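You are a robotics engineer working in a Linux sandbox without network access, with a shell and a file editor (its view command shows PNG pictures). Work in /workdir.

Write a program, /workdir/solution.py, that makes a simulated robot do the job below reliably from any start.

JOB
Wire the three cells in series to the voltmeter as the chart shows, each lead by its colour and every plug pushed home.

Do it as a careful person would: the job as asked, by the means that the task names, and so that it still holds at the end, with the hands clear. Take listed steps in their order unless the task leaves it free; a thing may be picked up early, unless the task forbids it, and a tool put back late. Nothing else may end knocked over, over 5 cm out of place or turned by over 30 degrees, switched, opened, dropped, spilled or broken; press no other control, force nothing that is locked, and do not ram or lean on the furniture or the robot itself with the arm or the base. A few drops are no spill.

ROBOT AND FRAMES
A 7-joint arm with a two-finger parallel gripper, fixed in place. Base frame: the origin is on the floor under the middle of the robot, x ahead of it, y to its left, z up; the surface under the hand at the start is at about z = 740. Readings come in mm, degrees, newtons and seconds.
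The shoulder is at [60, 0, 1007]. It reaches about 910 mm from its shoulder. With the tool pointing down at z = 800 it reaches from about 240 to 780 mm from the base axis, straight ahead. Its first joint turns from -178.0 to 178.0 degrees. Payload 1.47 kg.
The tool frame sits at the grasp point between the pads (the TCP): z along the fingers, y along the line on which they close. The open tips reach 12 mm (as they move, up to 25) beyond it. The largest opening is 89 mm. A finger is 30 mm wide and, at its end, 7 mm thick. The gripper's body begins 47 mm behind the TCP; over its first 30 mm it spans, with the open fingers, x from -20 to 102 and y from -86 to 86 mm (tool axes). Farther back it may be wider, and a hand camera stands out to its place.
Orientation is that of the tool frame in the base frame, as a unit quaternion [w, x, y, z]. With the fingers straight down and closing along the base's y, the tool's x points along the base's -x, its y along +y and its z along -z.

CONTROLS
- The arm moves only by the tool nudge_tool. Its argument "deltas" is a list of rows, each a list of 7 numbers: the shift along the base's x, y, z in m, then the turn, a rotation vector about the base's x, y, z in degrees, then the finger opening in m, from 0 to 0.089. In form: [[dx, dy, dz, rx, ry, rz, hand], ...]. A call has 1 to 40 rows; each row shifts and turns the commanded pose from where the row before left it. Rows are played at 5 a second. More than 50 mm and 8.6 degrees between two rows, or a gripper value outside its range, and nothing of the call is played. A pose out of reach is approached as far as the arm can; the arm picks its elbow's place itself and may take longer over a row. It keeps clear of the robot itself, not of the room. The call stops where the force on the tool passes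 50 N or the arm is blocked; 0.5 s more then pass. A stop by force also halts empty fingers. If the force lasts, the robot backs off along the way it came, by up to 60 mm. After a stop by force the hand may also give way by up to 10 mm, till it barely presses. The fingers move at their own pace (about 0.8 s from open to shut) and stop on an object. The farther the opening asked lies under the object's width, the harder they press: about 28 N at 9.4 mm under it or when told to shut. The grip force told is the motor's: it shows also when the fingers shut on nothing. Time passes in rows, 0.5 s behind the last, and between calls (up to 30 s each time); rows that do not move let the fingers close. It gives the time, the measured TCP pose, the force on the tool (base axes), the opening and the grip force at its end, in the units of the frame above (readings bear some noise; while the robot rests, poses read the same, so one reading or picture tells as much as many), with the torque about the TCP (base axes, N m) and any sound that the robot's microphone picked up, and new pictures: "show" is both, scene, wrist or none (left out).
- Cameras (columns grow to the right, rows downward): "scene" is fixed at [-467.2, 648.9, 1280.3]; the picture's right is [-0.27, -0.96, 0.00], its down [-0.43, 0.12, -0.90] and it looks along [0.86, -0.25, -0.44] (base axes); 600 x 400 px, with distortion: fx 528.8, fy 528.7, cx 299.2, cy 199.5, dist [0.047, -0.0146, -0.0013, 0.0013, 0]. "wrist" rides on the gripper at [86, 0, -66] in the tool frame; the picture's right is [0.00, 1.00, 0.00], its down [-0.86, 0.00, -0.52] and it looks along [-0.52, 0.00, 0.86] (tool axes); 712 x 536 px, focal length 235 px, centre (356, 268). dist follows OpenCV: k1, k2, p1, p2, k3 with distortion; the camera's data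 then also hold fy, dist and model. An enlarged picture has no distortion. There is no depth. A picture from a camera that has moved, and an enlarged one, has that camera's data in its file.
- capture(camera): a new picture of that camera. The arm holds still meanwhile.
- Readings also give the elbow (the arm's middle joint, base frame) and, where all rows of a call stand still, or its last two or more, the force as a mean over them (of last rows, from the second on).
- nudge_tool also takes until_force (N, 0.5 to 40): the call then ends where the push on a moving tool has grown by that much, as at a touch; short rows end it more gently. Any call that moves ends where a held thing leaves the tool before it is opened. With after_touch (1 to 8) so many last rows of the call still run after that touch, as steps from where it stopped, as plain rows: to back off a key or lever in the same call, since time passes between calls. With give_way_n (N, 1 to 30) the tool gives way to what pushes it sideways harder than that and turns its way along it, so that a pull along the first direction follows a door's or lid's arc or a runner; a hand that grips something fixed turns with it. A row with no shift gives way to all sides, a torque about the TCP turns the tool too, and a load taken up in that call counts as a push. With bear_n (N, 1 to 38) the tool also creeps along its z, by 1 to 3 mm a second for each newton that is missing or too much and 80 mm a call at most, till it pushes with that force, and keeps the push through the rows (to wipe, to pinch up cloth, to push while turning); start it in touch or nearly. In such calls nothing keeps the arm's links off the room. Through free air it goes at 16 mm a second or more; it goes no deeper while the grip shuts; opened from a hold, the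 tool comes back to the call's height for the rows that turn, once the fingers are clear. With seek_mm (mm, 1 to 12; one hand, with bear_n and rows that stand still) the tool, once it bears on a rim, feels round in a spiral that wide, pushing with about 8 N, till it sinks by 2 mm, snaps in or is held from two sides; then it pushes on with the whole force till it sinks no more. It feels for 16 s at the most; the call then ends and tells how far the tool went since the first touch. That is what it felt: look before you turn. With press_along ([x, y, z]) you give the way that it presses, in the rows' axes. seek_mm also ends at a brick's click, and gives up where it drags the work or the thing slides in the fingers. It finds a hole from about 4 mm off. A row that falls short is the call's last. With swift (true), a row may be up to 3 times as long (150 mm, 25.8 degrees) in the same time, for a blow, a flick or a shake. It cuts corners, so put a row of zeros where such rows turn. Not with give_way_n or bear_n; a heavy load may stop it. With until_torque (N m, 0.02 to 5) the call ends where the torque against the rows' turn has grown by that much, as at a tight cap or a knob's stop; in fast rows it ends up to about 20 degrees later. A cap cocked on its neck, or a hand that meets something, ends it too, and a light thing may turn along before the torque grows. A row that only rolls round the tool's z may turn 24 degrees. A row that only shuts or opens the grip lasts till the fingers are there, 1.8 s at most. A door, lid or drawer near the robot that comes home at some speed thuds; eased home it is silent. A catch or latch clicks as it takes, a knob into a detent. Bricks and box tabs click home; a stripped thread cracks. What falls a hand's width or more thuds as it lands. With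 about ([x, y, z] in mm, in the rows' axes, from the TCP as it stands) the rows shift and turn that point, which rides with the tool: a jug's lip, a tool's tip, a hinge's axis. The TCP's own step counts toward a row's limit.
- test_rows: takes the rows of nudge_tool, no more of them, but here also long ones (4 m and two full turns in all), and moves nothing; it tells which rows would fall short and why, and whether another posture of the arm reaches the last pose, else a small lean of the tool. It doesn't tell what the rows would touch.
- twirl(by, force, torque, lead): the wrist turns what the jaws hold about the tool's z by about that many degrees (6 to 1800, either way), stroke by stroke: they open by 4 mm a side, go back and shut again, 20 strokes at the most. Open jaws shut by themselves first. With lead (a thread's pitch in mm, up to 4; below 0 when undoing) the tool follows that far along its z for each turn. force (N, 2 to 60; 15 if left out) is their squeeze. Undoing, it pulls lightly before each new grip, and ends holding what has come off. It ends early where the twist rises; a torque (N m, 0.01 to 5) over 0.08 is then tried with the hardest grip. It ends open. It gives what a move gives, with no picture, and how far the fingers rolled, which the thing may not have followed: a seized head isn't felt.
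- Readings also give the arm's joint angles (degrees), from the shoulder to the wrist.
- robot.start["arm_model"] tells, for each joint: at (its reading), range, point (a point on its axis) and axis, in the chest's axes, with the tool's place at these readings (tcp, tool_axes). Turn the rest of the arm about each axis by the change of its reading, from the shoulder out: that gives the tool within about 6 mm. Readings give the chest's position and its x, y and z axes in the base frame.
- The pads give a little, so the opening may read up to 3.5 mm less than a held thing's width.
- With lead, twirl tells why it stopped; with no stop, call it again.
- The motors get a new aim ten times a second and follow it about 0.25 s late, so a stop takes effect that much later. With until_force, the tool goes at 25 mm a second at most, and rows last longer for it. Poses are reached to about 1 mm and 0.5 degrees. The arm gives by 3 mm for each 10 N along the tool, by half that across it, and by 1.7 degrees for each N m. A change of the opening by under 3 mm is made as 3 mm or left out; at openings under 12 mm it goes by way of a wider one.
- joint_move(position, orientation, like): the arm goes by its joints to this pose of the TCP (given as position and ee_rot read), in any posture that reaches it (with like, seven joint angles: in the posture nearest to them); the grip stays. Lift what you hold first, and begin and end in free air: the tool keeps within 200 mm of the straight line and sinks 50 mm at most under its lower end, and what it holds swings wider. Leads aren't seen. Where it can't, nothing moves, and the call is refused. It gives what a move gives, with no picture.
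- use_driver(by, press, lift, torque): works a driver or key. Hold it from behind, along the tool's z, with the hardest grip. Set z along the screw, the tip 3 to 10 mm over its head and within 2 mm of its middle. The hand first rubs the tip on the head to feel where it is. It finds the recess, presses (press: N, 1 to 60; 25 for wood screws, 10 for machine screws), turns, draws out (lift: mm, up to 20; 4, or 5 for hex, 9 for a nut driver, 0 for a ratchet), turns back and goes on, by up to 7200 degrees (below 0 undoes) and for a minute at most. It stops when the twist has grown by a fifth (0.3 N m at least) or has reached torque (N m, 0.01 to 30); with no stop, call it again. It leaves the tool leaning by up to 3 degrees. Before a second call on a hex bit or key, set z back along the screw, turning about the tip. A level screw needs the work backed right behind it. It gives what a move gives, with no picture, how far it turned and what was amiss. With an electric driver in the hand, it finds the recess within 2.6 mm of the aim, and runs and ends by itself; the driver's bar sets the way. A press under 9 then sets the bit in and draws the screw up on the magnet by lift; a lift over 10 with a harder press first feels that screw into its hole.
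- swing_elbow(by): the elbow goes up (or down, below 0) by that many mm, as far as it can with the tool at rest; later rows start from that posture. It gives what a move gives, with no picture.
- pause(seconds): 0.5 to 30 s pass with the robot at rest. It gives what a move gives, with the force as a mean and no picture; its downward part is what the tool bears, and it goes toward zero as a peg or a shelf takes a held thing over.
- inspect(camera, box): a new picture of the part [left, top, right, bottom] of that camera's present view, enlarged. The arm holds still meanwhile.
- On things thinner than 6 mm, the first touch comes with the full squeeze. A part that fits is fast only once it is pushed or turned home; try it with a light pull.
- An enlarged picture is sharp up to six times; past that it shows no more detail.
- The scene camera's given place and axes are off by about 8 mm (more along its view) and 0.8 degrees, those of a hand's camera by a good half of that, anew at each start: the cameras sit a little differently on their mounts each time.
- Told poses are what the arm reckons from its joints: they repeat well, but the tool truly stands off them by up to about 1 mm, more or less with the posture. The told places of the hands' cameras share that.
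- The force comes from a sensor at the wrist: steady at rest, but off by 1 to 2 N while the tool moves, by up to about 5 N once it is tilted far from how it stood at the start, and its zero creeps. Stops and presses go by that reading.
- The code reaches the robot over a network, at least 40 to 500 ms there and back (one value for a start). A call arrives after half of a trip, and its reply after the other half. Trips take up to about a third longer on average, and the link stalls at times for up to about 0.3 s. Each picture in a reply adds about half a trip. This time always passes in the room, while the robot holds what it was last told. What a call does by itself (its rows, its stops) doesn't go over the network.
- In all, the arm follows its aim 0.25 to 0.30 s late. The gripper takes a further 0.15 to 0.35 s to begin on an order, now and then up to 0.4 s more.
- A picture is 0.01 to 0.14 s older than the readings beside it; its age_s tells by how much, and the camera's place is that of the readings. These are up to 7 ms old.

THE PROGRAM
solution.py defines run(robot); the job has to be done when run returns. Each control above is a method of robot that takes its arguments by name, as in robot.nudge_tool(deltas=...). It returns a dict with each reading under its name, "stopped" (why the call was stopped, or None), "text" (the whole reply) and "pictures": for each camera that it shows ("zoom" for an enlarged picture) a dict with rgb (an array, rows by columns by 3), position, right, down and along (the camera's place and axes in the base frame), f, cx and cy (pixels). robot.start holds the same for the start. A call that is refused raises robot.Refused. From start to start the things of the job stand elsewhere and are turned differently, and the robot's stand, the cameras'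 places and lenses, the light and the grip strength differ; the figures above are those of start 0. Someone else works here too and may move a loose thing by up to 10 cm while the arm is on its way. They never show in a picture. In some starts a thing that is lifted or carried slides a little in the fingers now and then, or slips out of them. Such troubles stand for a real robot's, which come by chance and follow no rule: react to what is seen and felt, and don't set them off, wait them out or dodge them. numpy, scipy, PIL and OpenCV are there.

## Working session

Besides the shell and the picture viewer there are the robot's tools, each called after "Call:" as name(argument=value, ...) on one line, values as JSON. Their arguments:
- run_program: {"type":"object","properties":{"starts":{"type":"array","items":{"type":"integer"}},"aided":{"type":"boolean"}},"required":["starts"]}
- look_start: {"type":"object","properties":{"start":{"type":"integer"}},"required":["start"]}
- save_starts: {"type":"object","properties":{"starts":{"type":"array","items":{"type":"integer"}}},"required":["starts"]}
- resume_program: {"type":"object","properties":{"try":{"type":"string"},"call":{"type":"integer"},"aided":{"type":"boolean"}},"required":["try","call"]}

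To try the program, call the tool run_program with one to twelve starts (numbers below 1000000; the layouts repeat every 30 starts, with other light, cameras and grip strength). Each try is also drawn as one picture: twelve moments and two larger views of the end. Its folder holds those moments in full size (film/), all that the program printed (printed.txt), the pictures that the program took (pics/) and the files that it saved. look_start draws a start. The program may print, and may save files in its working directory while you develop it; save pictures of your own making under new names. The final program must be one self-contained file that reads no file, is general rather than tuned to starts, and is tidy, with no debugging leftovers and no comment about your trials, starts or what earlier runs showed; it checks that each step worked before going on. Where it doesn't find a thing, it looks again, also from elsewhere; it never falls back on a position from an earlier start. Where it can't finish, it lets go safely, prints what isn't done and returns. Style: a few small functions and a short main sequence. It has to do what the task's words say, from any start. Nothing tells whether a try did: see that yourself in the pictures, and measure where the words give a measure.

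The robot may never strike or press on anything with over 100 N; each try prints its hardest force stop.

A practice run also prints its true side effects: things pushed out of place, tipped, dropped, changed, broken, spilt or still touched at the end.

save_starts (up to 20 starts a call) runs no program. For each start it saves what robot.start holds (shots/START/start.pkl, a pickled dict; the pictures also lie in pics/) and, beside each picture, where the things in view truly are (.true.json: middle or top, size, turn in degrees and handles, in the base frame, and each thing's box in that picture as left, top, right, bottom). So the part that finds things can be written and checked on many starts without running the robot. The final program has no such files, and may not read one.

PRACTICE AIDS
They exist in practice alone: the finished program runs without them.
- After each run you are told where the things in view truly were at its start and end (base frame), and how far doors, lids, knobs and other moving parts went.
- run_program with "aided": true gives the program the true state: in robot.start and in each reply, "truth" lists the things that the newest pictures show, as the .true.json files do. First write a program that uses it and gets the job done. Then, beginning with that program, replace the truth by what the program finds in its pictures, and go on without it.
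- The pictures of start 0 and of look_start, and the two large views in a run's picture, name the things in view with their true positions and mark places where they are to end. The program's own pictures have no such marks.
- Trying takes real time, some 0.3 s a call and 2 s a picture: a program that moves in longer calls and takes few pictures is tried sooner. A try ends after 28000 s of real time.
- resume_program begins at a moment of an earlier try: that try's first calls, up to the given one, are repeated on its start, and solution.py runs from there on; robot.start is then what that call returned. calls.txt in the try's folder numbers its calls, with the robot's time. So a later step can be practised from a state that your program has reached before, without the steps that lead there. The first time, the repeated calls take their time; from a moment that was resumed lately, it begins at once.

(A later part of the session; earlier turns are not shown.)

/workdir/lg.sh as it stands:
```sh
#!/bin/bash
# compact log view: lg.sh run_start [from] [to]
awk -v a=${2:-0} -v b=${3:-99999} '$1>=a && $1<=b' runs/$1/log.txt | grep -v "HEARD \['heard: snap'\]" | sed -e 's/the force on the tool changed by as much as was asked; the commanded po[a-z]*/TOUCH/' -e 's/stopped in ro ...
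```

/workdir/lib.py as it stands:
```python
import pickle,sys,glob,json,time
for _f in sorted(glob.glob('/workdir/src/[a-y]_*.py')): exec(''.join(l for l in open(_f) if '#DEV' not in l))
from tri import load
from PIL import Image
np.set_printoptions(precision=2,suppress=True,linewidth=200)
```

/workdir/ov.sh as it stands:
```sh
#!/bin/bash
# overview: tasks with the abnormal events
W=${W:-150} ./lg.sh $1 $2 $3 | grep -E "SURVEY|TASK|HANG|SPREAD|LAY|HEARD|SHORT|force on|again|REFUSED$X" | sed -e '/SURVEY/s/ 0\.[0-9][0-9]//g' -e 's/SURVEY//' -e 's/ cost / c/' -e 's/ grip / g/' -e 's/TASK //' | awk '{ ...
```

```bash
cd /workdir; cat src/h_work.py src/z_dev.py
```

```text
HOVER = 60.0
SNAG = 7.0  # pull in N at which a carried lead counts as caught
LEVEL = tool_axes(0, TILT)  # turns the tool's frame into that of a held plug: ahead, left, up


def set_back(board, pose, v):
    """The pose moved away from the board as far as v, if it is nearer."""
    return shifted(pose, min(v - board.local(pose.place)[1], 0) * board.axes[1])


def holds_plug(arm):
    return arm.hand == 0 and 11 < arm.reply["opening"] < 21.5


def come_over(arm, board, pose, side):
    """Comes down to hover over a pose; the wrist is wound to its last degrees only down there."""
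    hover = shifted(pose, HOVER * UP)
    easy = arm.eased(set_back(board, hover, -70), side)
    return arm.swing(aloft(easy), side) and arm.go(easy, hover, step=25)


def see_lying(arm, board, grip, seated):
    """Looks closely at the plug under the hovering hand and follows it; gives its grip as seen there, or None."""
    plug = grip.plug
    for _ in range(3):
        sight, (u, v, _) = Sight(arm.zoom(plug.middle, 45), board, seated, 0.5), board.local(plug.middle)
        near = sight.plugs(plug.colour, board.grid((u - 35, u + 35), (v - 35, v + 35), 7), (0, 45))
        if not near:
            return None
        seen = max(near, key=lambda other: other.fit - np.linalg.norm(other.middle - plug.middle) / 100)
        dev_hover(plug, seen)  #DEV
        pose = holding(board, seen.middle, seen.yaw, grip.flip)
        pose = pose._replace(yaw=arm.pose.yaw + wrap(pose.yaw - arm.pose.yaw))
        if seen.fit < 0.55 or abs(pose.yaw - arm.pose.yaw) > 40 or clearance(board, seated, pose) < 1:
            return None
        if np.linalg.norm(seen.middle - plug.middle) < 8 and abs(wrap(seen.yaw - plug.yaw)) < 12:
            return grip._replace(plug=seen, pose=shifted(pose, 2.5 * UP * (clutter(sight, plug.colour, pose) > 0.3)))
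        arm.go(shifted(pose, HOVER * UP))
        plug = seen
    return None


def close_on(arm, pose):
    """Comes down to the pose and shuts the fingers, unless they meet something on the way."""
    if arm.go(shifted(pose, 30 * UP), step=15, until_force=5):
        arm.go(pose, step=4, until_force=3)
    if np.linalg.norm(arm.pose.place - pose.place) < 5:
        arm.grip(0)
    dev("grip", arm.reply["opening"], arm.reply["wrist_force"], arm.measured()[0] - pose.place)  #DEV


def take(arm, board, task, seated, tried):
    """Takes hold of the plug, or of its cord if another lead lies on it. Gives the task that is begun, or None."""
    grip = task.grip
    tried.append(grip)
    if not come_over(arm, board, slack(arm, grip.pose, task.side), task.side):
        return None
    if grip.cord:
        close_on(arm, grip.pose)
        return task if arm.reply["opening"] < 6 else None
    seen = see_lying(arm, board, grip, seated)
    if seen is None:
        return None
    if covered(seen.plug, seen.pose) and sum(bool(old.cord) for old in tried) < 5:
        instead = cheapest(drawing(arm, board, grip.plug, seated, tried))
        dev_task(board, instead)  #DEV
        if instead and arm.rise():
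            return take(arm, board, instead, seated, tried)
    close_on(arm, slack(arm, seen.pose, task.side))
    if holds_plug(arm) and pinned(seen.plug):
        arm.shift(5 * UP - 22 * heading(seen.plug.yaw), step=8, until_force=SNAG)
    return task if holds_plug(arm) else None


def carry(arm, *poses):
    """Brings what is held through the poses; stops where the lead is caught or leaves the fingers."""
    return arm.go(*poses, step=12, until_force=SNAG)


def spread(arm, board, u, side):
    """Lifts the held short lead till it hangs free of all others and lands its other plug in front of u."""
    since = board.local(arm.pose.place - DANGLE * heading(arm.pose.yaw))[0], arm.pose.yaw - board.yaw
    way = [hanging(arm, board, side, along, -130, HANG, TILT, turn) for along, turn in np.linspace(since, (u, 0), 10)]
    way = [drawn_in(pose) for pose in way] + [hanging(arm, board, side, u, *step) for step in LANDING]
    dev("SPREAD", u, side)  #DEV
    return carry(arm, shifted(arm.pose, HOVER * UP), *way)


def lay_down(arm, board, pose):
    """Puts what is held down at the pose and tells whether it got there."""
    dev("LAY", board.local(pose.place), pose.yaw - board.yaw)  #DEV
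    if not carry(arm, shifted(pose, np.clip(arm.pose.place[2] - pose.place[2], 15, HOVER) * UP)):
        return False
    arm.go(shifted(pose, 10 * UP), pose, step=8, until_force=4)
    return True


def let_go(arm):
    """Opens the fingers, near the bench if they hold a plug, and lifts them clear of the cords."""
    if holds_plug(arm) and arm.pose.place[2] > BENCH + 40:
        arm.shift((BENCH + 31 - arm.pose.place[2]) * UP, step=8, until_force=3)
    if arm.hand != OPEN:
        arm.grip(OPEN)
    for pull in (SNAG, 15, 30):
        if arm.rise(step=12, until_force=pull):
            break
        if arm.reply["stopped"]:
            arm.shift(-30 * UP, step=8, until_force=4)
            arm.grip(OPEN + 14)
            arm.grip(OPEN)
        else:
            arm.shift(-70 * heading(arm.bearing(arm.pose.place)), step=12, until_force=pull)


def find_pin(sample, edge):
    """The side offset and top of the pin's round end where it shows over the body's edge, and how well it fits."""
    turn = np.radians(np.arange(0, 181, 10))
    normals = np.vstack([np.stack([np.cos(turn), np.sin(turn)], 1), [(1, 0), (-1, 0)] * 2])
    rim = 1.9 * normals - [0, 1.9] - np.outer([0] * len(turn) + [0.4, 0.4, 0.8, 0.8], [0, 1])
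    tops = np.array(list(product(np.arange(-3, 3.1, 0.1), edge + np.arange(1, 6, 0.1))))
    inside, outside = (sample(tops[:, None] + rim + way * normals) for way in (-0.25, 0.25))
    step = np.minimum(np.abs(inside - outside).max(2) / (outside.mean(2) + 0.01), 0.15) / 0.15
    shown = tops[:, None, 1] + rim[:, 1] > edge + 0.4
    fit = (step * shown).sum(1) / (shown.sum(1) + 4)
    return *tops[np.argmax(fit)], fit.max()


def see_held(arm, colour, reach):
    """The tip in the tool frame and the pitch of the held plug, which stands out by reach; None if it sits badly."""
    view = arm.zoom(arm.pose.place + (HELD + [8, 0, 0]) @ LEVEL @ arm.axes.T, 30)
    tcp, axes = arm.measured()
    frame, tip = LEVEL @ axes.T, HELD + [TIP + reach, 0, 0]
    origin, rgb = tcp + tip @ frame, view.balanced()
    across_view = np.array([frame[1], np.cross(origin - view.eye, frame[1]) / np.linalg.norm(origin - view.eye)])
    grid = np.stack(np.meshgrid(np.arange(-5, 5.1, 0.2), np.arange(-14, 14, 0.1)), -1)
    filled = np.cumsum(view.sample(colour_map(rgb, colour), origin + grid @ across_view) - 0.5, 0)
    row = int(np.percentile(filled.argmax(0), 35))
    edge = grid[row, 0, 1]
    aside, top, fit = find_pin(lambda places: view.sample(rgb, origin + places @ across_view), edge)
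    ahead, _, up = frame @ across_view[1]
    pitch = 3.6 * (top - edge - 3.3) - np.degrees(np.arcsin(ahead)) + 23.5 + 0.45 * top
    if arm.reply["opening"] > 17:
        aside, top, fit, pitch = 0, edge + 3.4, 1, 0
    dev_held(arm, view, colour, edge, top - edge, filled[row].mean(), reach, aside, fit, pitch)  #DEV
    if filled[row].mean() < 8 or fit < 0.45 or not -11 < pitch < 7:
        return None
    return (tip + [0, aside, (top - 1.3) / up]) @ LEVEL, min(pitch, 4) if abs(pitch) > 2.5 else 0


def see_hole(arm, board, name):
    """The socket's hole as seen from just before it, or None. Its rim stands out a little, and so shows too low."""
    view = arm.zoom(board.socket(name), 25)
    pale = view.picture["rgb"].min(2).astype(np.float32)
    template = rings([2.2, 2.6, 3.1, 3.5], [0, 1, 1, 0.45], 4, 8)
    (du, dh), fit = best_match(face_patch(view, pale, board, name, 10, 8), template, 8)
    dev("hole", name, du, dh, fit)  #DEV
    return board.socket(name) + du * board.axes[0] + (dh + 0.6) * UP if fit > 0.45 else None


def push_home(arm, board):
    """Pushes the held plug in, harder if need be, and tells whether it snapped home."""
    for force in (22, 32):
        arm.shift(30 * board.axes[1], step=2, until_force=force)
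        dev("push", force, board.local(arm.measured()[0]), arm.reply["wrist_force"] @ board.axes.T, "snap" in arm.reply["text"])  #DEV
        if "snap" in arm.reply["text"]:
            return True
    return False


def seat(arm, board, plug, side):
    """Pushes the held plug home in its socket and lets go of it; else keeps it in front of the socket."""
    inward, reach = board.axes[1], 0.0

    def to_go(hole):
        tcp, axes = arm.measured()
        return hole - tcp - axes @ tip

    for higher in (0, 0.8, -0.8, 1.8):
        there = carry(arm, arm.eased(board.pose(SOCKETS[plug.socket], -135, 92, 0, -5), side, 168))
        held = there and holds_plug(arm) and see_held(arm, plug.colour, reach)
        if not held:
            return False
        tip, tilt = held[0], TILT - held[1]
        ready = Pose(board.socket(plug.socket) - 18 * inward - tool_axes(board.yaw, tilt) @ tip, board.yaw, tilt)
        if not carry(arm, ready):
            return False
        hole = see_hole(arm, board, plug.socket)
        if hole is None:
            continue
        arm.shift(to_go(hole) - 6 * inward + higher * UP, step=5, until_force=5)
        dev("aim", to_go(hole) @ board.axes.T)  #DEV
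        if "dev_scan" in globals() and not reach: dev_scan(arm, board, to_go, hole)  #DEV
        arm.shift((to_go(hole) @ inward + 12) * inward, step=2, until_force=10)
        depth = -to_go(hole) @ inward
        dev("poke", to_go(hole) @ board.axes.T, arm.reply["wrist_force"] @ board.axes.T)  #DEV
        if depth > 4.5 and holds_plug(arm) and ("snap" in arm.reply["text"] or push_home(arm, board)):
            arm.grip(OPEN)
            return True
        if depth < 4.5:
            reach = np.clip(reach - depth, -3, 10)
        arm.shift((to_go(hole) @ inward - 12) * inward, step=4)
    return False


def mend(arm, board, socket, gap, pull_out):
    """Takes a plug that stands out of its socket and pushes it home, or pulls it out and lays it down."""
    inward = board.axes[1]
    pose = shifted(home(board, socket), -gap * inward)
    if come_over(arm, board, pose, arm.easier_side(pose)):
        close_on(arm, pose)
    if holds_plug(arm) and pull_out and arm.shift(-40 * inward, step=3, until_force=30):
        lay_down(arm, board, holding(board, board.world([SOCKETS[socket], -100, 7]), board.yaw))
    elif holds_plug(arm):
        arm.shift((gap + 15) * inward, step=2, until_force=26)
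        dev("again", socket, board.local(arm.measured()[0]), "snap" in arm.reply["text"])  #DEV
        arm.grip(OPEN)
    let_go(arm)


def lift_out(arm, board, grip, side):
    """Lifts what is held and brings it away from the board; a wide turn is made well clear of the apparatus."""
    lifted = shifted(arm.pose, (15 if grip.cord else HOVER) * UP)
    turn = lifted.yaw - board.yaw
    if grip.cord or (abs(turn) < 70 and not grip.flip):
        return carry(arm, lifted, set_back(board, lifted, -75))
    clear = set_back(board, lifted, -165)
    return carry(arm, lifted, clear, clear._replace(yaw=board.yaw + (grip.flip * side or 45 * np.sign(turn))))


def bring(arm, board, task, scene):
    """Seats the plug that was just taken or else lays it down again. Tells whether it is seated."""
    grip, side, spot = task.grip, task.side, None
    u = sum(SOCKETS[name] for name in CHART[grip.plug.colour] if name != grip.plug.socket)
    if task.seats:
        side = seating(arm, board, grip, side, scene.seated)[1]
    elif hangs(grip, scene.seated):
        u, spot = parking(arm, board, grip.plug, scene)
        side = arm.easier_side(spot)
    arm.pose = origin = arm.pose._replace(yaw=arm.pose.yaw + 180 * (side - task.side))
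    dev("bring", "side", side)  #DEV
    free = spread(arm, board, u, side) if hangs(grip, scene.seated) else lift_out(arm, board, grip, side)
    if free and task.seats and seat(arm, board, grip.plug, side):
        return True
    if grip.cord or holds_plug(arm):
        if arm.reply["stopped"] or not lay_down(arm, board, spot or free_spot(arm, board, grip, side, scene)):
            lay_down(arm, board, origin)
    return False


def work(arm, board, seated, tried):
    """Seats one more plug, or lays one where it is easier to seat. Tells whether there was anything to try."""
    for sure in (0.55, 1):
        scene = survey(arm, board, seated, sure)
        tasks = [task for plug in scene.loose for task in tasks_for(arm, board, plug, scene, tried)]
        dev_tasks(board, tasks)  #DEV
        dev_task(board, cheapest(tasks))  #DEV
        if cheapest(tasks):
            task = take(arm, board, cheapest(tasks), seated, tried)
            if task and bring(arm, board, task, scene):
                seated.add(task.grip.plug.socket)
            let_go(arm)
            return True
    return False


def wire(arm, board):
    """Seats the plugs, looks each one over and mends what is amiss. Gives the sockets that aren't done."""
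    seated, tried, pressed = set(), [], set()
    for passes_left in (4, 3, 2, 1, 0):
        while len(seated) < len(SOCKETS) and len(tried) < 30 and work(arm, board, seated, tried):
            pass
        gaps = see_gaps(arm, board)
        print("rounds", len(tried), *(f"{gap:.1f}" for gap in gaps.values()))  #DEV
        amiss = [name for name in SOCKETS if gaps.get(name, np.inf) > 1.5]
        if not passes_left or (seated == set(gaps) and seated.isdisjoint(amiss)):
            return amiss
        seated = set(gaps)
        for name in seated.intersection(amiss):
            pull_out = name in pressed and passes_left > 2 and len(tried) < 25
            mend(arm, board, name, gaps[name], pull_out)
            pressed.add(name)


def run(robot):
    robot = dev_robot(robot)  #DEV
    arm = Arm(robot)
    try:
        board = find_board(arm)
        if board is None:
            print("Not done: the cells and the meter weren't found, so no lead is plugged in.")
            return
        amiss = wire(arm, board)
        print("Not done: no plug is home in " + ", ".join(amiss) + "." if amiss else "All eight plugs are home.")
    except robot.Refused as refusal:
        print("Not done: the wiring broke off unchecked, as a move was refused:", refusal)
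        let_go(arm)


import pickle as _pickle
np.set_printoptions(precision=1, suppress=True, linewidth=200)
_D = {"truth": [], "n": 0, "t": 0, "held": [], "log": open("log.txt", "w")}


def _f(x):
    if isinstance(x, (float, np.floating)):
        return f"{x:.2f}"
    return str(x)


def dev(*words):
    print(f"{_D['n']:3d} {_D['t']:5.0f}s", *map(_f, words), file=_D["log"], flush=True)


def extra(reply):
    skip = ("time", "position", "ee_rot", "wrist_force", "torque", "opening", "grasp_force", "joint angles", "elbow",
            "chest position", "chest axes", "joints allow a turn about the tool's z of", "truth")
    return [l[:200] for l in reply["text"].split("\n") if l.split(":")[0] not in skip]


class dev_robot:
    def __init__(self, robot):
        self._r, self.start, self.Refused = robot, robot.start, robot.Refused

    def __getattr__(self, name):
        def call(**k):
            try:
                r = getattr(self._r, name)(**k)
            except self._r.Refused as e:
                dev("REFUSED", name, str(e)[:300])
                raise
            _D["n"] += 1
            _D["t"] = r.get("time", _D["t"])
            if r.get("pictures") and "truth" in r:
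                _D["truth"] = r["truth"]
            if name == "joint_move":
                dev("  swing like", np.round(k["like"]).astype(int), "got", np.round(r["joint angles"]).astype(int), r["stopped"] or "")
            if "heard" in r["text"]:
                dev("  HEARD", [l for l in r["text"].split("\n") if "heard" in l])
            return r
        return call


def dev_move(arm, poses, short, options):
    r = arm.reply
    if r["stopped"] or short or "DEVALL" in globals():
        dev("  move", "SHORT" if short and not r["stopped"] else "", (r["stopped"] or "")[:90], "left", poses[-1].place - r["position"], "F", r["wrist_force"], "J", np.round(r["joint angles"]).astype(int), "o", r["opening"], extra(r) if short and not r["stopped"] else "")


def true_plug(colour, place):
    T = [t for t in _D["truth"] if t["name"] == colour + " banana plug"]
    return min(T, key=lambda t: np.linalg.norm(t["centre"] - place), default=None)


def _err(p):
    t = true_plug(p.colour, p.middle)
    if t is None:
        return ""
    e = (p.middle - t["centre"]) @ p.axes.T
    return f"<{e[0]:.1f},{e[1]:.1f},{e[2]:.0f},{wrap(p.yaw - t['yaw'] - 90):.0f}>"


def dev_survey(board, loose, found, sights):
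    dev("SURVEY", len(sights), len(found), *[f"{p.colour[:3]}({board.local(p.middle)[0]:.0f},{board.local(p.middle)[1]:.0f},{wrap(p.yaw - board.yaw):.0f}) {p.fit:.2f}" for p in sorted(loose, key=lambda p: p.colour)])


def dev_task(board, task):
    if task:
        dev("TASK", task.grip.plug.colour, board.local(task.grip.plug.middle)[:2].round(), "cord" if task.grip.cord else "flip" if task.grip.flip else "", "side", task.side, "->", task.grip.plug.socket, "seat" if task.seats else "lay", "cost", task.cost, "grip", task.grip.cost)


def dev_hover(plug, seen):
    dev("hover", seen.fit, "roll", seen.roll, (seen.middle - plug.middle) @ plug.axes.T, wrap(seen.yaw - plug.yaw), _err(seen), "clutter", clutter(seen.sight, seen.colour, Pose(seen.world([-17, 0, 0]), seen.yaw, 0)))


def _in_hand(arm, colour):
    tcp, axes = arm.measured()
    t = true_plug(colour, tcp + 25 * axes[:, 2])
    if t is None:
        return None, None
    return tool_axes(0, TILT) @ axes.T @ (t["centre"] - tcp) - HELD, t


def dev_held(arm, view, colour, edge, pin, fill, reach, aside, fit, pitch):
    off, t = _in_hand(arm, colour)
    dev("held", colour, f"edge {edge:.1f} pin {pin:.1f} fill {fill:.0f} fit {fit:.2f} p {pitch:.1f} reach {reach:.1f} y {aside:.1f} z {(edge+pin-1.3)/0.917:.1f} true", off, t and (t["yaw"], t["tilt"]), "o", arm.reply["opening"], "J", np.round(arm.reply["joint angles"]).astype(int))
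    _D["held"].append((_D["n"], colour, view.picture, arm.mount, arm.measured(), t))
    _pickle.dump(_D["held"], open("held.pkl", "wb"))


def dev_tasks(board, tasks):
    best = {}
    for t in sorted(tasks, key=lambda t: t.cost):
        best.setdefault((t.grip.plug.socket, "k" if t.grip.cord else "f" if t.grip.flip else "s" if t.seats else "l"), t)
    dev("opts", *[f"{k[0]}:{k[1]}{'+' if t.side > 0 else '-'}{t.cost:.1f}" for k, t in best.items()])


def dev_spread(arm, board, poses):
    if not carry(arm, *poses[:-4]):
        return False
    arm.look()
    dev("HANG", board.local(arm.measured()[0]).round(), [(t["name"][:3], board.local(t["centre"]).round()) for t in _D["truth"] if "plug" in t["name"] and t["centre"][2] > 765 and board.local(t["centre"])[1] < -15], np.round(arm.reply["joint angles"]).astype(int))
    return carry(arm, *poses[-4:])
```

```bash
cd /workdir; ./ov.sh 027_start44; W=220 ./lg.sh 027_start44 | tail -40; ls runs/027_start44/pics | tail -20
```

```text
26  2 12 bla(-76,65,-4) bla(582,32,-3) blu(-21,-105,-4) blu(99,-115,-6) red(175,-42,1) red(295,-40,0) yel(244
26  yellow [244. -96.] side 1 -> Cu1 lay c-5.93 g0.02
33  SPREAD 645 1
36  LAY [555. -107. 30.5] 0.00
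46  2 10 bla(-76,65,-4) bla(582,32,-3) blu(-21,-105,-5) blu(99,-115,-6) red(175,-42,1) red(295,-40,0) yel(55
46  red [175. -42.] side -1 -> Cu3 seat c0.13 g0.00
53  SPREAD 435 1
73  2 7 bla(-76,65,-4) bla(582,32,-3) blu(-21,-104,-5) blu(99,-114,-6) red(439,-86,-9) yel(555,-90,-2) yel(6
73  red [439. -86.] side 1 -> V+ seat c0.48 g0.45
98  2 6 bla(-76,65,-4) bla(582,32,-3) blu(-21,-105,-4) blu(99,-115,-6) yel(554,-90,-1) yel(646,-85,14)
98  blue [99. -115.] side -1 -> Zn3 seat c0.71 g0.46
105  SPREAD 194 1
125  2 5 bla(-62,53,11) bla(569,21,-31) blu(184,-90,11) yel(554,-89,-2) yel(646,-85,14)
125  blue [184. -90.] side -1 -> Cu2 seat c0.67 g0.14
150  2 5 bla(-62,53,12) bla(568,21,-30) yel(554,-89,-1) yel(646,-85,15)
150  yellow [646. -85.] side 1 -> Zn2 seat c0.13 g0.00
157  SPREAD 54 -1
177  2 3 bla(-63,53,11) bla(569,21,-31) yel(54,-78,-6)
177  yellow [54. -78.] side -1 -> Cu1 seat c0.20 g0.16
202  2 2 bla(-62,53,12) bla(569,21,-31)
202  black [-62. 53.] cord side -1 -> Zn1 lay c5.48 g0.48
208  LAY [-20. -140. 29.] -12.11
218  2 2 bla(-20,-39,-7) bla(569,21,-31)
218  black [-20. -39.] side -1 -> Zn1 seat c0.04 g0.00
243  2 1 bla(569,21,-31)
264  7 3 bla(569,21,-31)
213 649s swing like [68 23 0 78 0 80 23] got [68 23 0 78 0 80 23] 
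216 653s swing like [18 28 0 70 0 82 -27] got [19 28 -2 70 1 82 -28] 
218 655s SURVEY 2 2 bla(-20,-39,-7) 0.75 bla(569,21,-31) 0.72
218 655s opts Zn1:s-0.0 COM:s-inf COM:f-inf
218 655s TASK black [-20. -39.] side -1 -> Zn1 seat cost 0.04 grip 0.00
219 659s swing like [74 18 -3 91 -9 59 -143] got [71 18 0 91 -9 59 -142] 
222 663s hover 0.81 roll 0 [-1.3 2.1 0. ] 3.08 clutter 0.00
225 670s grip 13.90 [-0.7, -0.6, -1.2] [0.1 -0.1 0.1]
225 670s bring side -1
229 679s held black edge -1.2 pin 3.1 fill 64 fit 0.85 p 1.2 reach 0.0 y 0.7 z 0.7 true None None o 13.90 J [62 28 8 102 -2 55 -154]
232 684s hole Zn1 -0.17 -0.06 0.76
233 686s aim [-0. 6.3 0. ]
234 689s poke [0. -9.9 0.6] [0.8 -6.9 1.3]
235 691s move row 7: TOUCH left [17.8 16.9 1. ] F [2.2, 2.9, -3.5] J [65 37 2 96 -12 34 -150] o 13.90 
235 691s push 22 [0.4 -27.5 68.8] [-0.5 3.6 -3.5] True
238 706s swing like [68 23 0 78 0 80 23] got [69 23 -1 78 0 80 23] 
241 711s swing like [18 28 0 70 0 82 -27] got [18 28 0 70 0 82 -27] 
243 712s SURVEY 2 1 bla(569,21,-31) 0.73
243 712s opts COM:s-inf COM:f-inf
244 715s swing like [18 28 0 70 0 82 -27] got [18 28 0 70 0 82 -28] 
247 719s swing like [68 23 0 78 0 80 23] got [66 23 2 78 -1 80 24] 
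250 724s swing like [5 30 6 72 10 62 -39] got [5 30 6 72 10 62 -39] 
253 727s swing like [43 12 0 92 0 76 -2] got [42 12 1 92 0 75 -2] 
256 732s swing like [82 25 -5 81 -10 58 37] got [80 25 -3 80 -11 58 37] 
259 738s swing like [34 18 -8 84 3 78 161] got [36 18 -10 84 3 78 160] 
262 747s swing like [39 17 23 88 -7 77 -162] got [36 17 26 88 -8 77 -162] 
264 748s SURVEY 7 3 bla(569,21,-31) 0.75
264 748s opts COM:s-inf COM:f-inf
265 753s swing like [66 18 0 84 0 78 21] got [63 18 4 84 -1 78 22] 
267 754s GAP Cu1 -0.25 117.50 14.25 3.75
267 754s GAP Zn1 -0.25 115.75 13.75 3.00
268 756s swing like [52 11 0 93 0 75 7] got [52 11 0 94 0 75 7] 
270 757s GAP Cu2 -0.25 118.25 14.25 3.25
270 757s GAP Zn2 0.00 118.00 14.25 3.50
271 759s swing like [37 12 0 93 0 75 -8] got [35 12 2 93 0 75 -8] 
273 760s GAP Cu3 0.00 119.75 14.50 3.50
273 760s GAP Zn3 0.00 118.00 13.75 3.50
274 763s swing like [21 21 0 80 0 79 -24] got [21 21 1 80 0 79 -23] 
276 764s GAP V+ 0.00 118.00 13.75 3.25
276 764s GAP COM -15.00 -2.00 0.00 0.00
290_wrist.json
290_wrist.png
293_wrist.json
293_wrist.png
296_wrist.json
296_wrist.png
299_wrist.json
299_wrist.png
302_wrist.json
302_wrist.png
305_wrist.json
305_wrist.png
308_zoom.json
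308_zoom.png
311_zoom.json
311_zoom.png
315_zoom.json
315_zoom.png
318_zoom.json
318_zoom.png
```

```bash
cd /workdir; python3 t_st.py 027; for s in 61 63 66 44 49 54 56 58 59 78 85 87; do echo $s $(grep " cal " runs/027_start$s/log.txt | tail -1) $(cat runs/027_start$s/printed.txt | grep rounds | head -1); done
```

```text
Counter({'ok22': 89, 'miss': 6, 'none': 1, 'fail32': 1, 'ok32': 1})
Counter({'ok22': 7, 'miss': 1})
-12 -4 {'ok22': 4, 'miss': 2, 'none': 1}
-4 -2.5 {'ok22': 3}
-2.5 -1 {'ok22': 2, 'ok32': 1}
-1 0 {'ok22': 31, 'miss': 1}
0 1 {'ok22': 32, 'miss': 2, 'fail32': 1}
1 2.5 {'ok22': 10, 'miss': 1}
2.5 4 {'ok22': 3}
4 12 {'ok22': 4}
edge -9 -3.5 {'ok22': 16}
edge -3.5 -2.8 {'ok22': 6, 'miss': 1}
edge -2.8 -2.2 {'ok22': 12}
edge -2.2 -1.6 {'ok22': 14, 'ok32': 1}
edge -1.6 -1 {'ok22': 24, 'miss': 2, 'none': 1, 'fail32': 1}
edge -1 5 {'ok22': 17, 'miss': 3}
depths of first pokes [ 0  0  0  0  2  1  1  1  0  1  0  0  1  0  1  0  3 22 52 12  0] from -8
027_start44 o22 o22 o22 o22 o22 o22 o22 ok v -27.2
027_start49 o22 o22 o22 o22 o22 o22 o22 o22 ok v -24.7
027_start54 o22 o22 o22 o22 o22 o22 o22 o22 ok v -26.6
027_start56 o22 o22 o22 o22 o22 o22 o22 o22 ok v -26.8
027_start58 o22 o22 o22 o22 o22 o22 o22 o22 ok v -27.8
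027_start59 o22 o22 o22 o22 o22 o22 mss o22 ok v -26.8
027_start61 o22 o22 o22 o22 o22 o22 o22 o22 ok v -27.0
027_start63 o22 mss o22 o22 o22 mss o22 mss nne o22 mss ok v -29.8
027_start66 o22 o22 o22 o22 o22 o22 o22 f32 ok v -26.0
027_start78 o22 o22 o22 o22 o22 o32 o22 o22 ok v -26.4
027_start85 o22 o22 o22 o22 o22 o22 o22 o22 ok v -27.2
027_start87 o22 o22 o22 o22 o22 o22 mss o22 ok v -27.6
61 19 26s cal [348.2 613.1 45. -0.3 -0.2 -0. 2.5 0.6 -4.9] [7, 6, 3, 4, 3] 0.20 rounds 9 0.2 0.0 0.0 0.0 0.0 0.0 0.0 0.0
63 19 21s cal [313.7 581.5 45.1 0.2 -0.4 -0.4 -2.2 -7. -6.1] [7, 6, 3, 3, 3] 0.64 rounds 11 0.8 0.2 1.0 1.0 1.5 1.2 2.0 2.0
66 19 23s cal [349.1 542.7 45. 0.3 0. -0.1 -0.1 -1.7 -5.9] [6, 4, 3, 4, 3] 0.12 rounds 10 0.2 0.2 0.0 0.0 0.0 -0.2 0.0 -0.2
44 19 25s cal [347.7 613.2 45.1 0.1 0.1 -0.3 -5.4 -0.1 13.8] [6, 5, 3, 2, 3] 0.13 rounds 9 -0.2 -0.2 -0.2 0.0 0.0 0.0 0.0
49 19 27s cal [349.2 542.1 44.9 -0.2 -0.2 -0.1 1.7 3.1 6.6] [6, 4, 3, 4, 3] 0.09 rounds 10 0.2 0.2 0.0 0.0 0.0 -0.2 0.0 -0.2
54 19 23s cal [312.5 577.3 45.1 0.4 0. -0.5 0.6 -4.7 -11.3] [6, 4, 3, 4, 3] 0.13 rounds 9 0.0 -0.5 -0.2 -0.2 0.0 0.0 0.2 0.2
56 19 19s cal [240.5 576.9 45.1 -0.2 -0.2 0.1 0.4 -2.2 1.4] [7, 6, 3, 3, 3] 0.30 rounds 19 0.0 -0.2 0.2 -0.2 0.0 0.2 -0.8 -0.8
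58 19 25s cal [349.5 543.2 45. -0. 0.4 0.1 2.3 -6.8 -7.1] [7, 6, 3, 3, 3] 0.25 rounds 9 -0.2 -0.5 -0.5 -0.2 0.0 0.0 0.8 0.5
59 19 26s cal [242.1 577.9 45. 0.1 -0.4 0. -0.4 -3.7 -3.3] [7, 6, 3, 3, 3] 0.18 rounds 9 -0.5 -0.5 0.0 0.0 -0.2 -0.2 0.0 0.0
78 19 26s cal [241.9 647.5 45. -0. 0.2 -0.3 0.6 2.2 -7.8] [6, 4, 3, 4, 3] 0.29 rounds 9 0.2 0.2 0.0 0.0 0.0 0.0 0.0 0.0
85 19 22s cal [347.5 613. 45.1 0.6 -0.4 -0.6 -1.9 -0.1 -0.8] [6, 4, 3, 3, 3] 0.12 rounds 9 0.0 -0.2 0.0 0.0 0.2 0.2 0.5 0.5
87 19 21s cal [242. 578. 45.1 0.2 -0.2 -0.1 -1.4 -6.2 -3.1] [7, 5, 3, 3, 3] 0.14 rounds 9 0.0 -0.2 0.0 0.0 0.2 0.0 0.0 0.0
```

```bash
cd /workdir; cat zs.py; ls runs/027_start44/pics | grep png | tr '\n' ' '; python3 zs.py 2 1 027_start44:26,243,252,261
```

```text
"""zs.py cols scale run:call,call ... : montage of the pictures taken by these calls (or the last one before) -> v/a.png"""
import sys,glob
from PIL import Image,ImageDraw
cols,sc=int(sys.argv[1]),float(sys.argv[2]); ims=[]
for a in sys.argv[3:]:
    run,ns=a.split(':')
    calls=[int(l.split()[0]) for l in open(f'runs/{run}/calls.txt') if 'capture' in l or 'inspect' in l]
    fs=sorted(glob.glob(f'runs/{run}/pics/*.png'),key=lambda f:int(f.split('/')[-1].split('_')[0]))[2:]
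    for n in map(int,ns.split(',')):
        i=max(k for k,c in enumerate(calls) if c<=n)
        im=Image.open(fs[i]).convert('RGB')
        if 'zoom' in fs[i]: im=im.rotate(180)
        im=im.resize((int(712*sc),int(536*sc)),Image.LANCZOS); ImageDraw.Draw(im).text((3,3),f'{run}:{calls[i]}',fill=(255,0,255)); ims.append(im)
w,h=ims[0].size; M=Image.new('RGB',(w*cols,h*((len(ims)+cols-1)//cols)))
for k,i in enumerate(ims): M.paste(i,(k%cols*w,k//cols*h))
M.save('v/a.png')
000_scene.png 000_wrist.png 005_wrist.png 008_zoom.png 012_wrist.png 016_wrist.png 020_wrist.png 023_wrist.png 028_wrist.png 032_wrist.png 037_zoom.png 056_wrist.png 060_wrist.png 065_zoom.png 078_zoom.png 082_zoom.png 091_wrist.png 094_wrist.png 099_zoom.png 107_zoom.png 110_zoom.png 120_wrist.png 123_wrist.png 128_zoom.png 139_zoom.png 142_zoom.png 151_wrist.png 155_wrist.png 159_zoom.png 167_zoom.png 170_zoom.png 179_wrist.png 182_wrist.png 186_zoom.png 197_zoom.png 201_zoom.png 209_wrist.png 213_wrist.png 217_zoom.png 224_zoom.png 228_zoom.png 236_wrist.png 239_wrist.png 254_wrist.png 257_wrist.png 261_zoom.png 268_zoom.png 272_zoom.png 280_wrist.png 283_wrist.png 286_wrist.png 290_wrist.png 293_wrist.png 296_wrist.png 299_wrist.png 302_wrist.png 305_wrist.png 308_zoom.png 311_zoom.png 315_zoom.png 318_zoom.png 
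```

View /workdir/v/a.png

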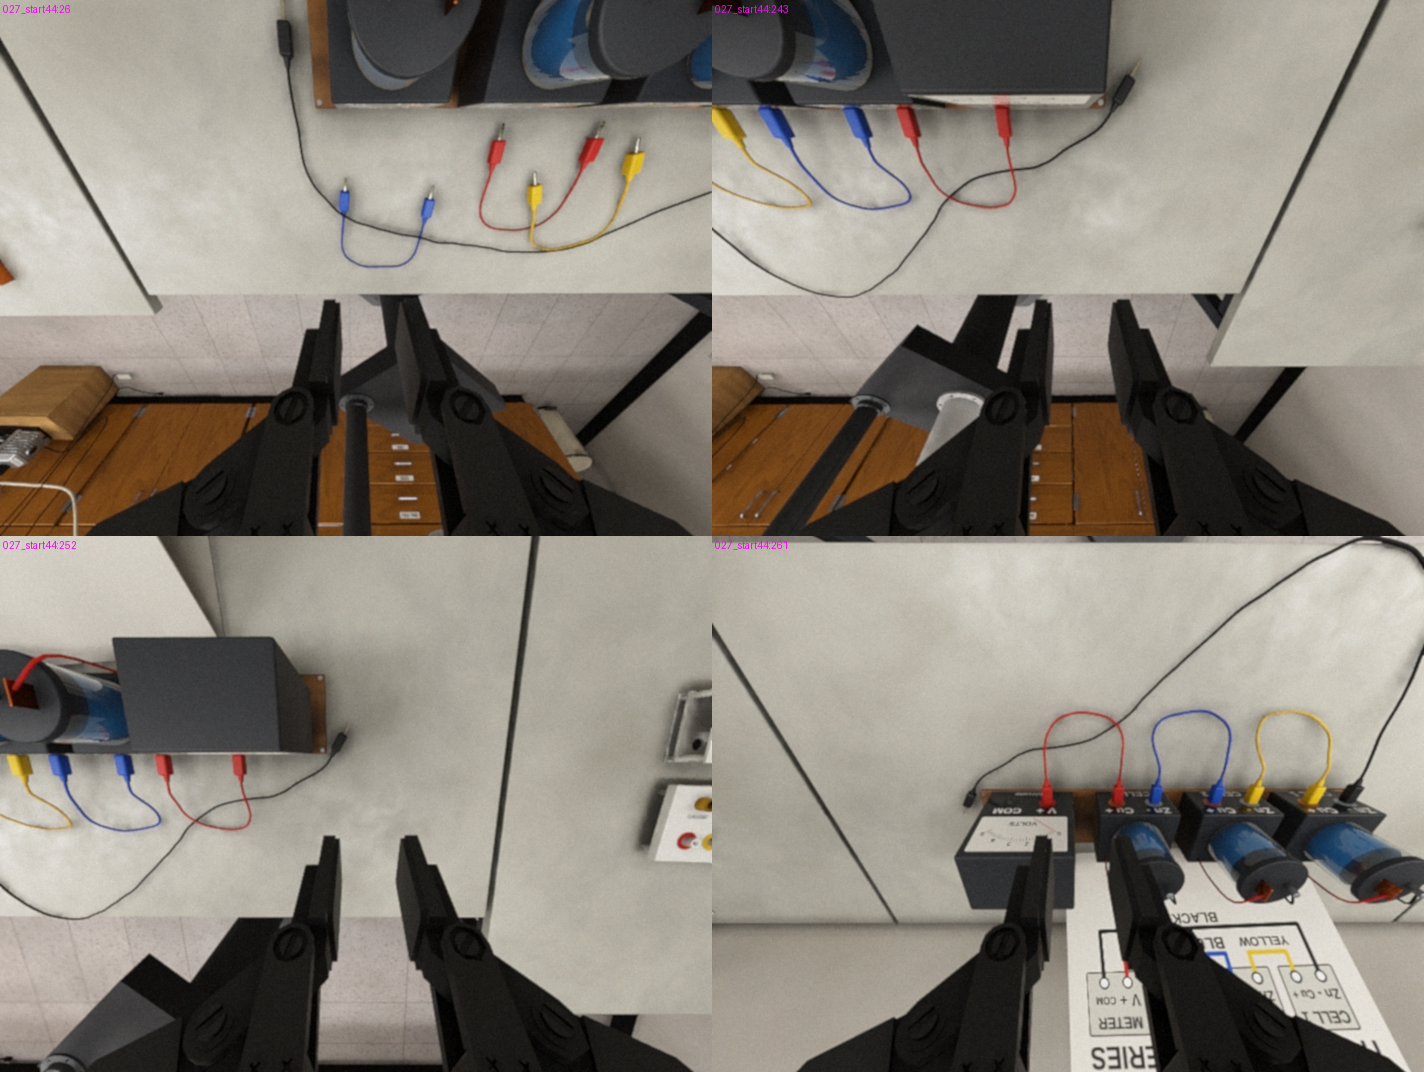

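```bash
cd /workdir; grep -h rounds runs/*/printed.txt | awk '{m=0; for(i=3;i<=NF;i++) if ($i>1.0||$i<-1.0) m=1; if(m) print}' | head -30; echo; W=170 ./lg.sh 027_start63 | grep -E "cal|gap|GAP|held|hole|poke|push|again" | head -70
```

```text
seated 8 rounds 8 inf -1.5 -1.0 -1.5 -1.0 -1.5 -0.8 inf
seated 8 rounds 10 inf 1.5 1.2 1.0 0.5 0.8 0.2 inf
seated 4 rounds 14 inf inf inf 1.5 inf inf inf inf
seated 8 rounds 13 0.0 0.0 0.2 0.8 inf 0.0 0.2 -0.2
seated 8 rounds 9 0.5 0.8 0.8 2.0 2.5 0.2 0.2 inf
seated 8 rounds 12 1.5 1.8 1.2 1.2 1.0 0.8 0.5 inf
rounds 20 1.4 0.1 -0.4 -0.1 -0.4 0.6 -0.4
rounds 20 1.5 0.2 0.0 0.0 -0.5 0.8 -0.8
rounds 13 1.8 0.0 0.0 0.0 0.0 0.0 -0.5 -0.5
rounds 20 0.5 3.5 0.8 0.0 0.0 -0.5 -0.5
rounds 20 0.9 2.6 0.6 0.1 -0.1 -0.1 -0.4
rounds 20 0.5 2.8 0.5 0.0 0.0 -0.2 -0.5
rounds 10 -1.2 -1.5 -1.0 -0.8 0.0 0.0 1.0 0.8
rounds 9 0.0 -0.2 0.0 -0.2 0.2 0.0 1.0 1.2
rounds 9 -2.8 -3.0 -2.0 -1.8 -0.8 -0.8 0.0 -0.2
rounds 9 -0.5 -0.5 0.2 0.0 0.2 0.0 1.2 0.5
rounds 11 0.8 0.2 1.0 1.0 1.5 1.2 2.0 2.0
rounds 11 0.5 0.2 0.8 0.8 1.5 1.5 2.0 2.0
rounds 11 0.5 0.2 1.0 1.0 1.8 1.5
rounds 14 0.8 0.5 1.0 1.0 1.5 1.5 2.0 2.0
rounds 14 0.5 0.2 0.8 0.8 1.2 1.2 1.8 2.0

 7 8s gap 0.17 25.70 1.55
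 19 21s cal [313.7 581.4 45.1 0.2 -0.4 -0.4 -2.2 -6.9 -6.1] [7, 6, 3, 3, 3] 0.64
 19 21s cal [313.7 581.5 45.1 0.2 -0.4 -0.4 -2.2 -7. -6.1] [7, 6, 3, 3, 3] 0.64
 60 172s held red edge -1.4 pin 3.1 fill 58 fit 0.85 p 0.7 reach 0.0 y 0.0 z 0.4 true None None o 14.10 J [19 19 3 115 -4 51 159]
 63 176s hole V+ 0.00 -1.37 0.83
 65 180s poke [-0.8 -9.3 -0.3] [-0.5 -6.7 4. ]
 66 182s push 22 [435.8 -28.6 68.2] [0.3 -2.4 1.5] True
 85 224s held red edge -3.4 pin 1.1 fill 53 fit 0.73 p -8.2 reach 0.0 y 0.8 z -3.9 true None None o 14.10 J [40 14 -7 123 1 48 167]
 88 228s hole Cu3 -0.41 -0.88 0.83
 90 232s poke [0. 3. -0.5] [-0.3 0. 0.2]
 94 238s held red edge -4.5 pin 1.1 fill 47 fit 0.69 p -8.3 reach 3.0 y 0.7 z -5.1 true None None o 14.10 J [42 14 -9 123 1 48 167]
 97 242s hole Cu3 -0.42 -0.83 0.85
 99 246s poke [-0.4 -10.1 -0.2] [-0.4 -5.7 0.1]
100 249s push 22 [334.3 -34.5 67.5] [-0.4 -1.4 -0.8] True
123 324s held blue edge -0.9 pin 3.1 fill 45 fit 0.85 p 0.9 reach 0.0 y 0.4 z 1.0 true None None o 14.10 J [38 12 2 125 -2 48 170]
126 329s hole Zn3 -0.11 -1.08 0.73
128 333s poke [-0. -8.7 -0.1] [-0.6 -7.4 3.2]
129 335s push 22 [280.4 -29.5 68. ] [-0. -0.6 -0.2] True
148 378s held blue edge -4.2 pin 3.1 fill 46 fit 0.85 p -0.6 reach 0.0 y 0.4 z -2.6 true None None o 14.10 J [23 14 28 125 -7 48 -163]
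151 382s hole Cu2 -0.36 -1.04 0.89
153 386s poke [-0.2 -4.9 -0.5] [-0.5 2.1 -0.5]
154 389s push 22 [193.8 -29.3 71.3] [-0.1 0. -0.1] True
175 481s held yellow edge -1.2 pin 2.0 fill 64 fit 0.81 p -3.7 reach 0.0 y 0.3 z -0.5 true None None o 14.10 J [24 16 34 123 -10 48 -161]
178 486s hole Zn2 -0.34 -0.86 0.72
180 489s poke [0. -8.6 -0.5] [0.8 -7.9 3.1]
181 492s push 22 [139.6 -30.9 67.5] [0.7 -4. 1.2] True
200 533s held yellow edge -0.9 pin 2.7 fill 66 fit 0.84 p -0.7 reach 0.0 y 0.1 z 0.5 true None None o 14.10 J [50 18 17 118 -4 50 -157]
203 538s hole Cu1 -0.37 -1.48 0.90
205 541s poke [-0.3 1.2 -0.1] [0.1 -0.5 0.4]
209 547s held yellow edge -1.5 pin 2.7 fill 63 fit 0.84 p -0.8 reach 1.2 y 0.1 z -0.1 true None None o 14.10 J [47 18 19 118 -5 50 -156]
212 552s hole Cu1 -0.41 -1.25 0.91
214 556s poke [-0.4 -9.4 0.4] [1.3 -4.7 0.3]
215 558s push 22 [54.2 -28.7 67.9] [0.6 -1.9 -1.5] True
250 642s held black edge -1.7 pin 3.1 fill 62 fit 0.85 p 0.6 reach 0.0 y 0.5 z 0.1 true None None o 14.10 J [58 21 14 113 -3 51 -152]
253 647s hole Zn1 -0.23 -1.34 0.72
255 652s poke [-0. -8.8 -0.2] [-0.1 -0.6 0.2]
256 654s push 22 [0.3 -30. 68.9] [0.6 -1.7 1.8] True
291 740s held black edge 0.1 pin 3.1 fill 71 fit 0.84 p 1.3 reach 0.0 y 0.7 z 2.1 true None None o 14.10 J [23 23 -7 110 0 52 151]
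294 744s hole COM 0.35 -1.61 0.79
296 747s poke [-0.2 3.9 -1.1] [0. 0.3 -0.2]
300 753s held black edge -1.3 pin 3.1 fill 64 fit 0.85 p 1.1 reach 3.9 y 0.6 z 0.5 true None None o 14.10 J [21 23 -5 109 0 52 151]
303 758s hole COM 0.06 -1.30 0.80
305 762s poke [0.1 -9.9 -0.1] [-1. -3.7 0.2]
306 764s push 22 [490.3 -31.6 68. ] [-0.5 -0.8 -0.7] True
311 779s GAP Cu1 2.75 140.75 14.25 3.50
311 779s GAP Zn1 2.25 137.00 13.25 3.25
314 782s GAP Cu2 3.00 143.00 14.00 3.50
314 782s GAP Zn2 3.00 141.25 13.25 3.50
317 784s GAP Cu3 3.50 145.50 13.75 3.50
317 784s GAP Zn3 3.25 115.25 12.75 3.50
320 788s GAP V+ 4.00 130.25 12.75 3.50
320 788s GAP COM 4.00 149.75 14.75 3.50
326 802s again V+ [435.5 -27.9 68.7] False
334 824s again COM [490. -29.3 69.3] False
339 838s GAP Cu1 2.50 139.00 14.25 3.50
339 838s GAP Zn1 2.25 136.75 13.25 3.50
342 841s GAP Cu2 2.75 141.00 13.75 3.50
342 841s GAP Zn2 2.75 138.00 13.00 3.75
345 843s GAP Cu3 3.50 146.75 14.00 3.50
345 843s GAP Zn3 3.50 125.25 12.75 3.50
348 847s GAP V+ 4.00 130.00 12.75 3.50
348 847s GAP COM 4.00 149.25 15.00 3.50
371 915s GAP Cu1 2.50 139.00 14.25 3.50
371 915s GAP Zn1 2.25 136.50 13.25 3.25
374 918s GAP Cu2 3.00 142.00 14.00 3.50
374 918s GAP Zn2 3.00 141.00 13.25 3.75
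377 921s GAP Cu3 3.75 148.00 14.25 3.50
377 921s GAP Zn3 3.50 144.50 13.00 3.50
380 923s GAP V+ -15.00 -2.00 0.00 0.00
380 923s GAP COM -15.00 -2.00 0.00 0.00
```

```bash
cd /workdir; ./ov.sh 027_start56; cat t_sur.py | head -30
```

```text
26  2 10 bla(-100,-31,-8) bla(551,-126,-8) blu(-14,-76,-17) blu(94,-121,-17) red(164,-29,-25) red(273,-80,-26) 0.7
26  yellow [521. -34.] side 1 -> Zn2 lay c-5.85 g0.07
33  SPREAD 615 1
35  LAY [705. -107. 30.5] 0.00
45  2 11 bla(-101,-31,-6) bla(551,-127,-8) blu(-14,-76,-17) blu(94,-121,-17) red(164,-29,-25) red(273,-80,-25) 0.
45  red [273. -80.] side -1 -> V+ seat c0.24 g0.01
52  SPREAD 334 1
72  2 7 bla(-100,-31,-10) bla(551,-127,-8) blu(-13,-77,-17) blu(94,-121,-18) red(324,-89,18) yel(608,-91,-13) 0.7
72  red [324. -89.] side 1 -> Cu3 seat c1.11 g0.73
97  2 7 bla(-100,-31,-5) bla(551,-127,-8) blu(-14,-76,-17) blu(94,-121,-17) yel(608,-91,-13) yel(703,-90,3)
97  blue [-14. -76.] side -1 -> Cu2 seat c0.25 g0.08
104  SPREAD 280 -1
124  2 9 bla(-92,-40,69) bla(540,-131,-25) blu(209,-48,50) yel(609,-91,-13) yel(704,-90,3)
124  blue [209. -48.] cord side 1 -> Zn3 lay c5.65 g0.48
130  LAY [260. -140. 29.] 10.65
140  2 7 bla(-92,-39,68) bla(540,-131,-23) blu(219,-53,27) yel(609,-91,-13) yel(704,-90,3)
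140  blue [219. -53.] cord side 1 -> Zn3 lay c5.27 g0.27
146  LAY [280. -140. 29.] 32.91
156  2 7 bla(-92,-40,69) bla(540,-131,-23) blu(265,-89,-12) yel(609,-91,-14) yel(704,-90,3)
156  blue [265. -89.] cord side -1 -> Zn3 lay c5.54 g0.16
162  LAY [200. -140. 29.] 0.40
172  2 7 bla(-92,-39,71) bla(540,-131,-22) blu(192,-85,91) yel(608,-91,-13) yel(704,-90,3)
172  blue [192. -85.] cord side -1 -> Zn3 lay c5.24 g0.23
178  LAY [280. -140. 29.] -82.71
188  2 8 bla(-91,-30,60) bla(540,-132,-24) blu(220,-117,132) yel(609,-91,-13) yel(704,-90,3)
188  blue [220. -117.] flip side -1 -> Zn3 lay c5.22 g0.89
196  LAY [214.1 -122.9 30.5] -47.12
206  2 7 bla(-91,-30,61) bla(540,-131,-22) blu(218,-113,156) yel(609,-91,-13) yel(704,-90,2)
206  blue [218. -113.] flip side -1 -> Zn3 lay c8.19 g1.28
214  LAY [214.5 -119.9 30.5] -25.19
224  2 7 bla(-91,-30,60) bla(540,-131,-25) blu(225,-121,155) yel(608,-91,-13) yel(703,-90,3)
224  blue [225. -121.] cord side -1 -> Zn3 lay c7.72 g0.16
230  LAY [100. -140. 29.] -7.24
231  LAY [241.5 -74.2 27.5] -7.24
241  2 6 bla(-91,-30,61) bla(540,-131,-22) blu(235,-124,-176) yel(609,-91,-14) yel(704,-90,3)
241  blue [235. -124.] flip side -1 -> Zn3 lay c4.71 g0.03
249  LAY [280. -181. 30.5] -180.00
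259  2 10 bla(-91,-30,60) bla(540,-131,-22) blu(278,-176,39) yel(609,-91,-14) yel(704,-90,3)
259  blue [278. -176.] side 1 -> Zn3 seat c2.79 g0.12
274  2 8 bla(-91,-30,60) bla(540,-131,-23) blu(279,-162,35) yel(608,-91,-13) yel(703,-90,4)
274  blue [279. -162.] side 1 -> Zn3 seat c5.03 g0.26
307  2 4 bla(-91,-30,61) bla(540,-131,-23) yel(609,-91,-14) yel(704,-90,3)
307  yellow [609. -91.] side 1 -> Cu1 seat c0.08 g0.00
314  SPREAD 140 -1
334  2 4 bla(-91,-30,60) bla(540,-131,-22) yel(145,-82,0)
334  yellow [145. -82.] side -1 -> Zn2 seat c0.10 g0.00
359  2 2 bla(-91,-30,61) bla(540,-132,-22)
359  black [540. -132.] side 1 -> COM seat c0.08 g0.01
384  2 1 bla(-91,-30,59)
384  black [-91. -30.] flip side -1 -> Zn1 lay c4.16 g0.15
392  LAY [-40. -181. 30.5] -180.00
402  2 1 bla(-42,-193,0)
402  black [-42. -193.] side -1 -> Zn1 seat c0.33 g0.06
from lib import *
import re
def cal(run):
    l=[l for l in open(f'runs/{run}/log.txt') if ' cal ' in l][-1]
    x=np.array(re.search(r'\[(.*?)\]',l).group(1).split(),float); return Board(*x[:3]),x[3:]
if __name__=='__main__':
    run=sys.argv[1]; b,m=cal(run); ims=[]
    for n in sys.argv[2:]:
        v=View(load(f'runs/{run}/pics/{n}_wrist'),m); s=Sight(v,b,set()); u=int(b.local(v.eye)[0])
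        grid=b.world(np.stack(np.meshgrid(np.arange(u-300,u+300),np.arange(BENCH_EDGE,120),7),-1)[:,:,0])
        print(n,[(p.colour[:3],*b.local(p.middle)[:2].astype(int).tolist(),round(float(p.fit),2)) for c in CHART for p in s.plugs(c,grid)])
        ims.append(np.hstack([v.picture['rgb'],(np.dstack([s.shades['black']]*3)*255).astype(np.uint8)])[:330])
    Image.fromarray(np.vstack(ims)).save('v/a.png')
```

```bash
cd /workdir; cat lib.py; cat t_cal2.py | head -50; ls runs | tr '\n' ' '
```

```text
import pickle,sys,glob,json,time
for _f in sorted(glob.glob('/workdir/src/[a-y]_*.py')): exec(''.join(l for l in open(_f) if '#DEV' not in l))
from tri import load
from PIL import Image
np.set_printoptions(precision=2,suppress=True,linewidth=200)
import pickle,time,glob
for f in ('a_core','b_board','c_arm','d_cal'): exec(open(f'src/{f}.py').read())
np.set_printoptions(precision=2,suppress=True,linewidth=160)
from PIL import Image
cal=pickle.load(open('cal.pkl','rb')); ims=[]
for s in (2,10,22,5):
    log,b0=pickle.load(open(f'runs/010_start{s}/log.pkl','rb'))
    P={t:p for t,p,r in log}
    b=Board(*cal[s][0]); m=cal[s][1]
    for t in 'ABCDEFG':
        v=View(P[t],m);val=v.balanced().max(2);template = rings([2, 3, 11.3, 12.7], [0.3, 1, 1, 0], 14, 2)
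        o=[]
        for k in list(SOCKETS)[:-1]:
            pt=face_patch(v,val,b,k,30,2); d,fit=best_match(pt,template,2)
            o.append(f'{fit:.2f}'+('*' if np.hypot(*d)>2 else ' '))
            if fit>.88 and np.hypot(*d)>2: ims.append(pt[::-1]); print(s,t,k,d)
        print(s,t,*o)
Image.fromarray((np.clip(np.hstack(ims),0,1)*255).astype(np.uint8)).save('v/a.png')
002_start1 004_start0 005_start0 006_start0 007_start0 008_start0 009_start0 010_start0 010_start10 010_start15 010_start17 010_start2 010_start22 010_start25 010_start5 011_start0 011_start1 012_start0 012_start1 013_start0 013_start1 013_start14 013_start3 013_start4 013_start8 014_start1 014_start14 014_start2 014_start23 014_start25 014_start27 014_start3 014_start4 014_start5 014_start6 015_start1 015_start14 015_start19 015_start22 015_start27 015_start3 015_start5 015_start6 016_start11 016_start16 016_start19 016_start2 016_start23 016_start28 016_start4 016_start5 017_start14 017_start17 017_start3 017_start6 018_start11 018_start24 018_start26 019_start19 019_start3 019_start5 019_start6 020_start30 020_start32 020_start34 020_start37 020_start38 020_start39 020_start40 020_start41 020_start42 020_start43 020_start45 020_start46 021_start38 022_start38 023_start47 023_start48 023_start50 023_start51 023_start52 023_start53 023_start55 023_start57 023_start65 023_start67 023_start68 023_start72 024_start48 025_start48 026_start48 026_start55 026_start57 027_start44 027_start49 027_start54 027_start56 027_start58 027_start59 027_start61 027_start63 027_start66 027_start78 027_start85 027_start87 
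```

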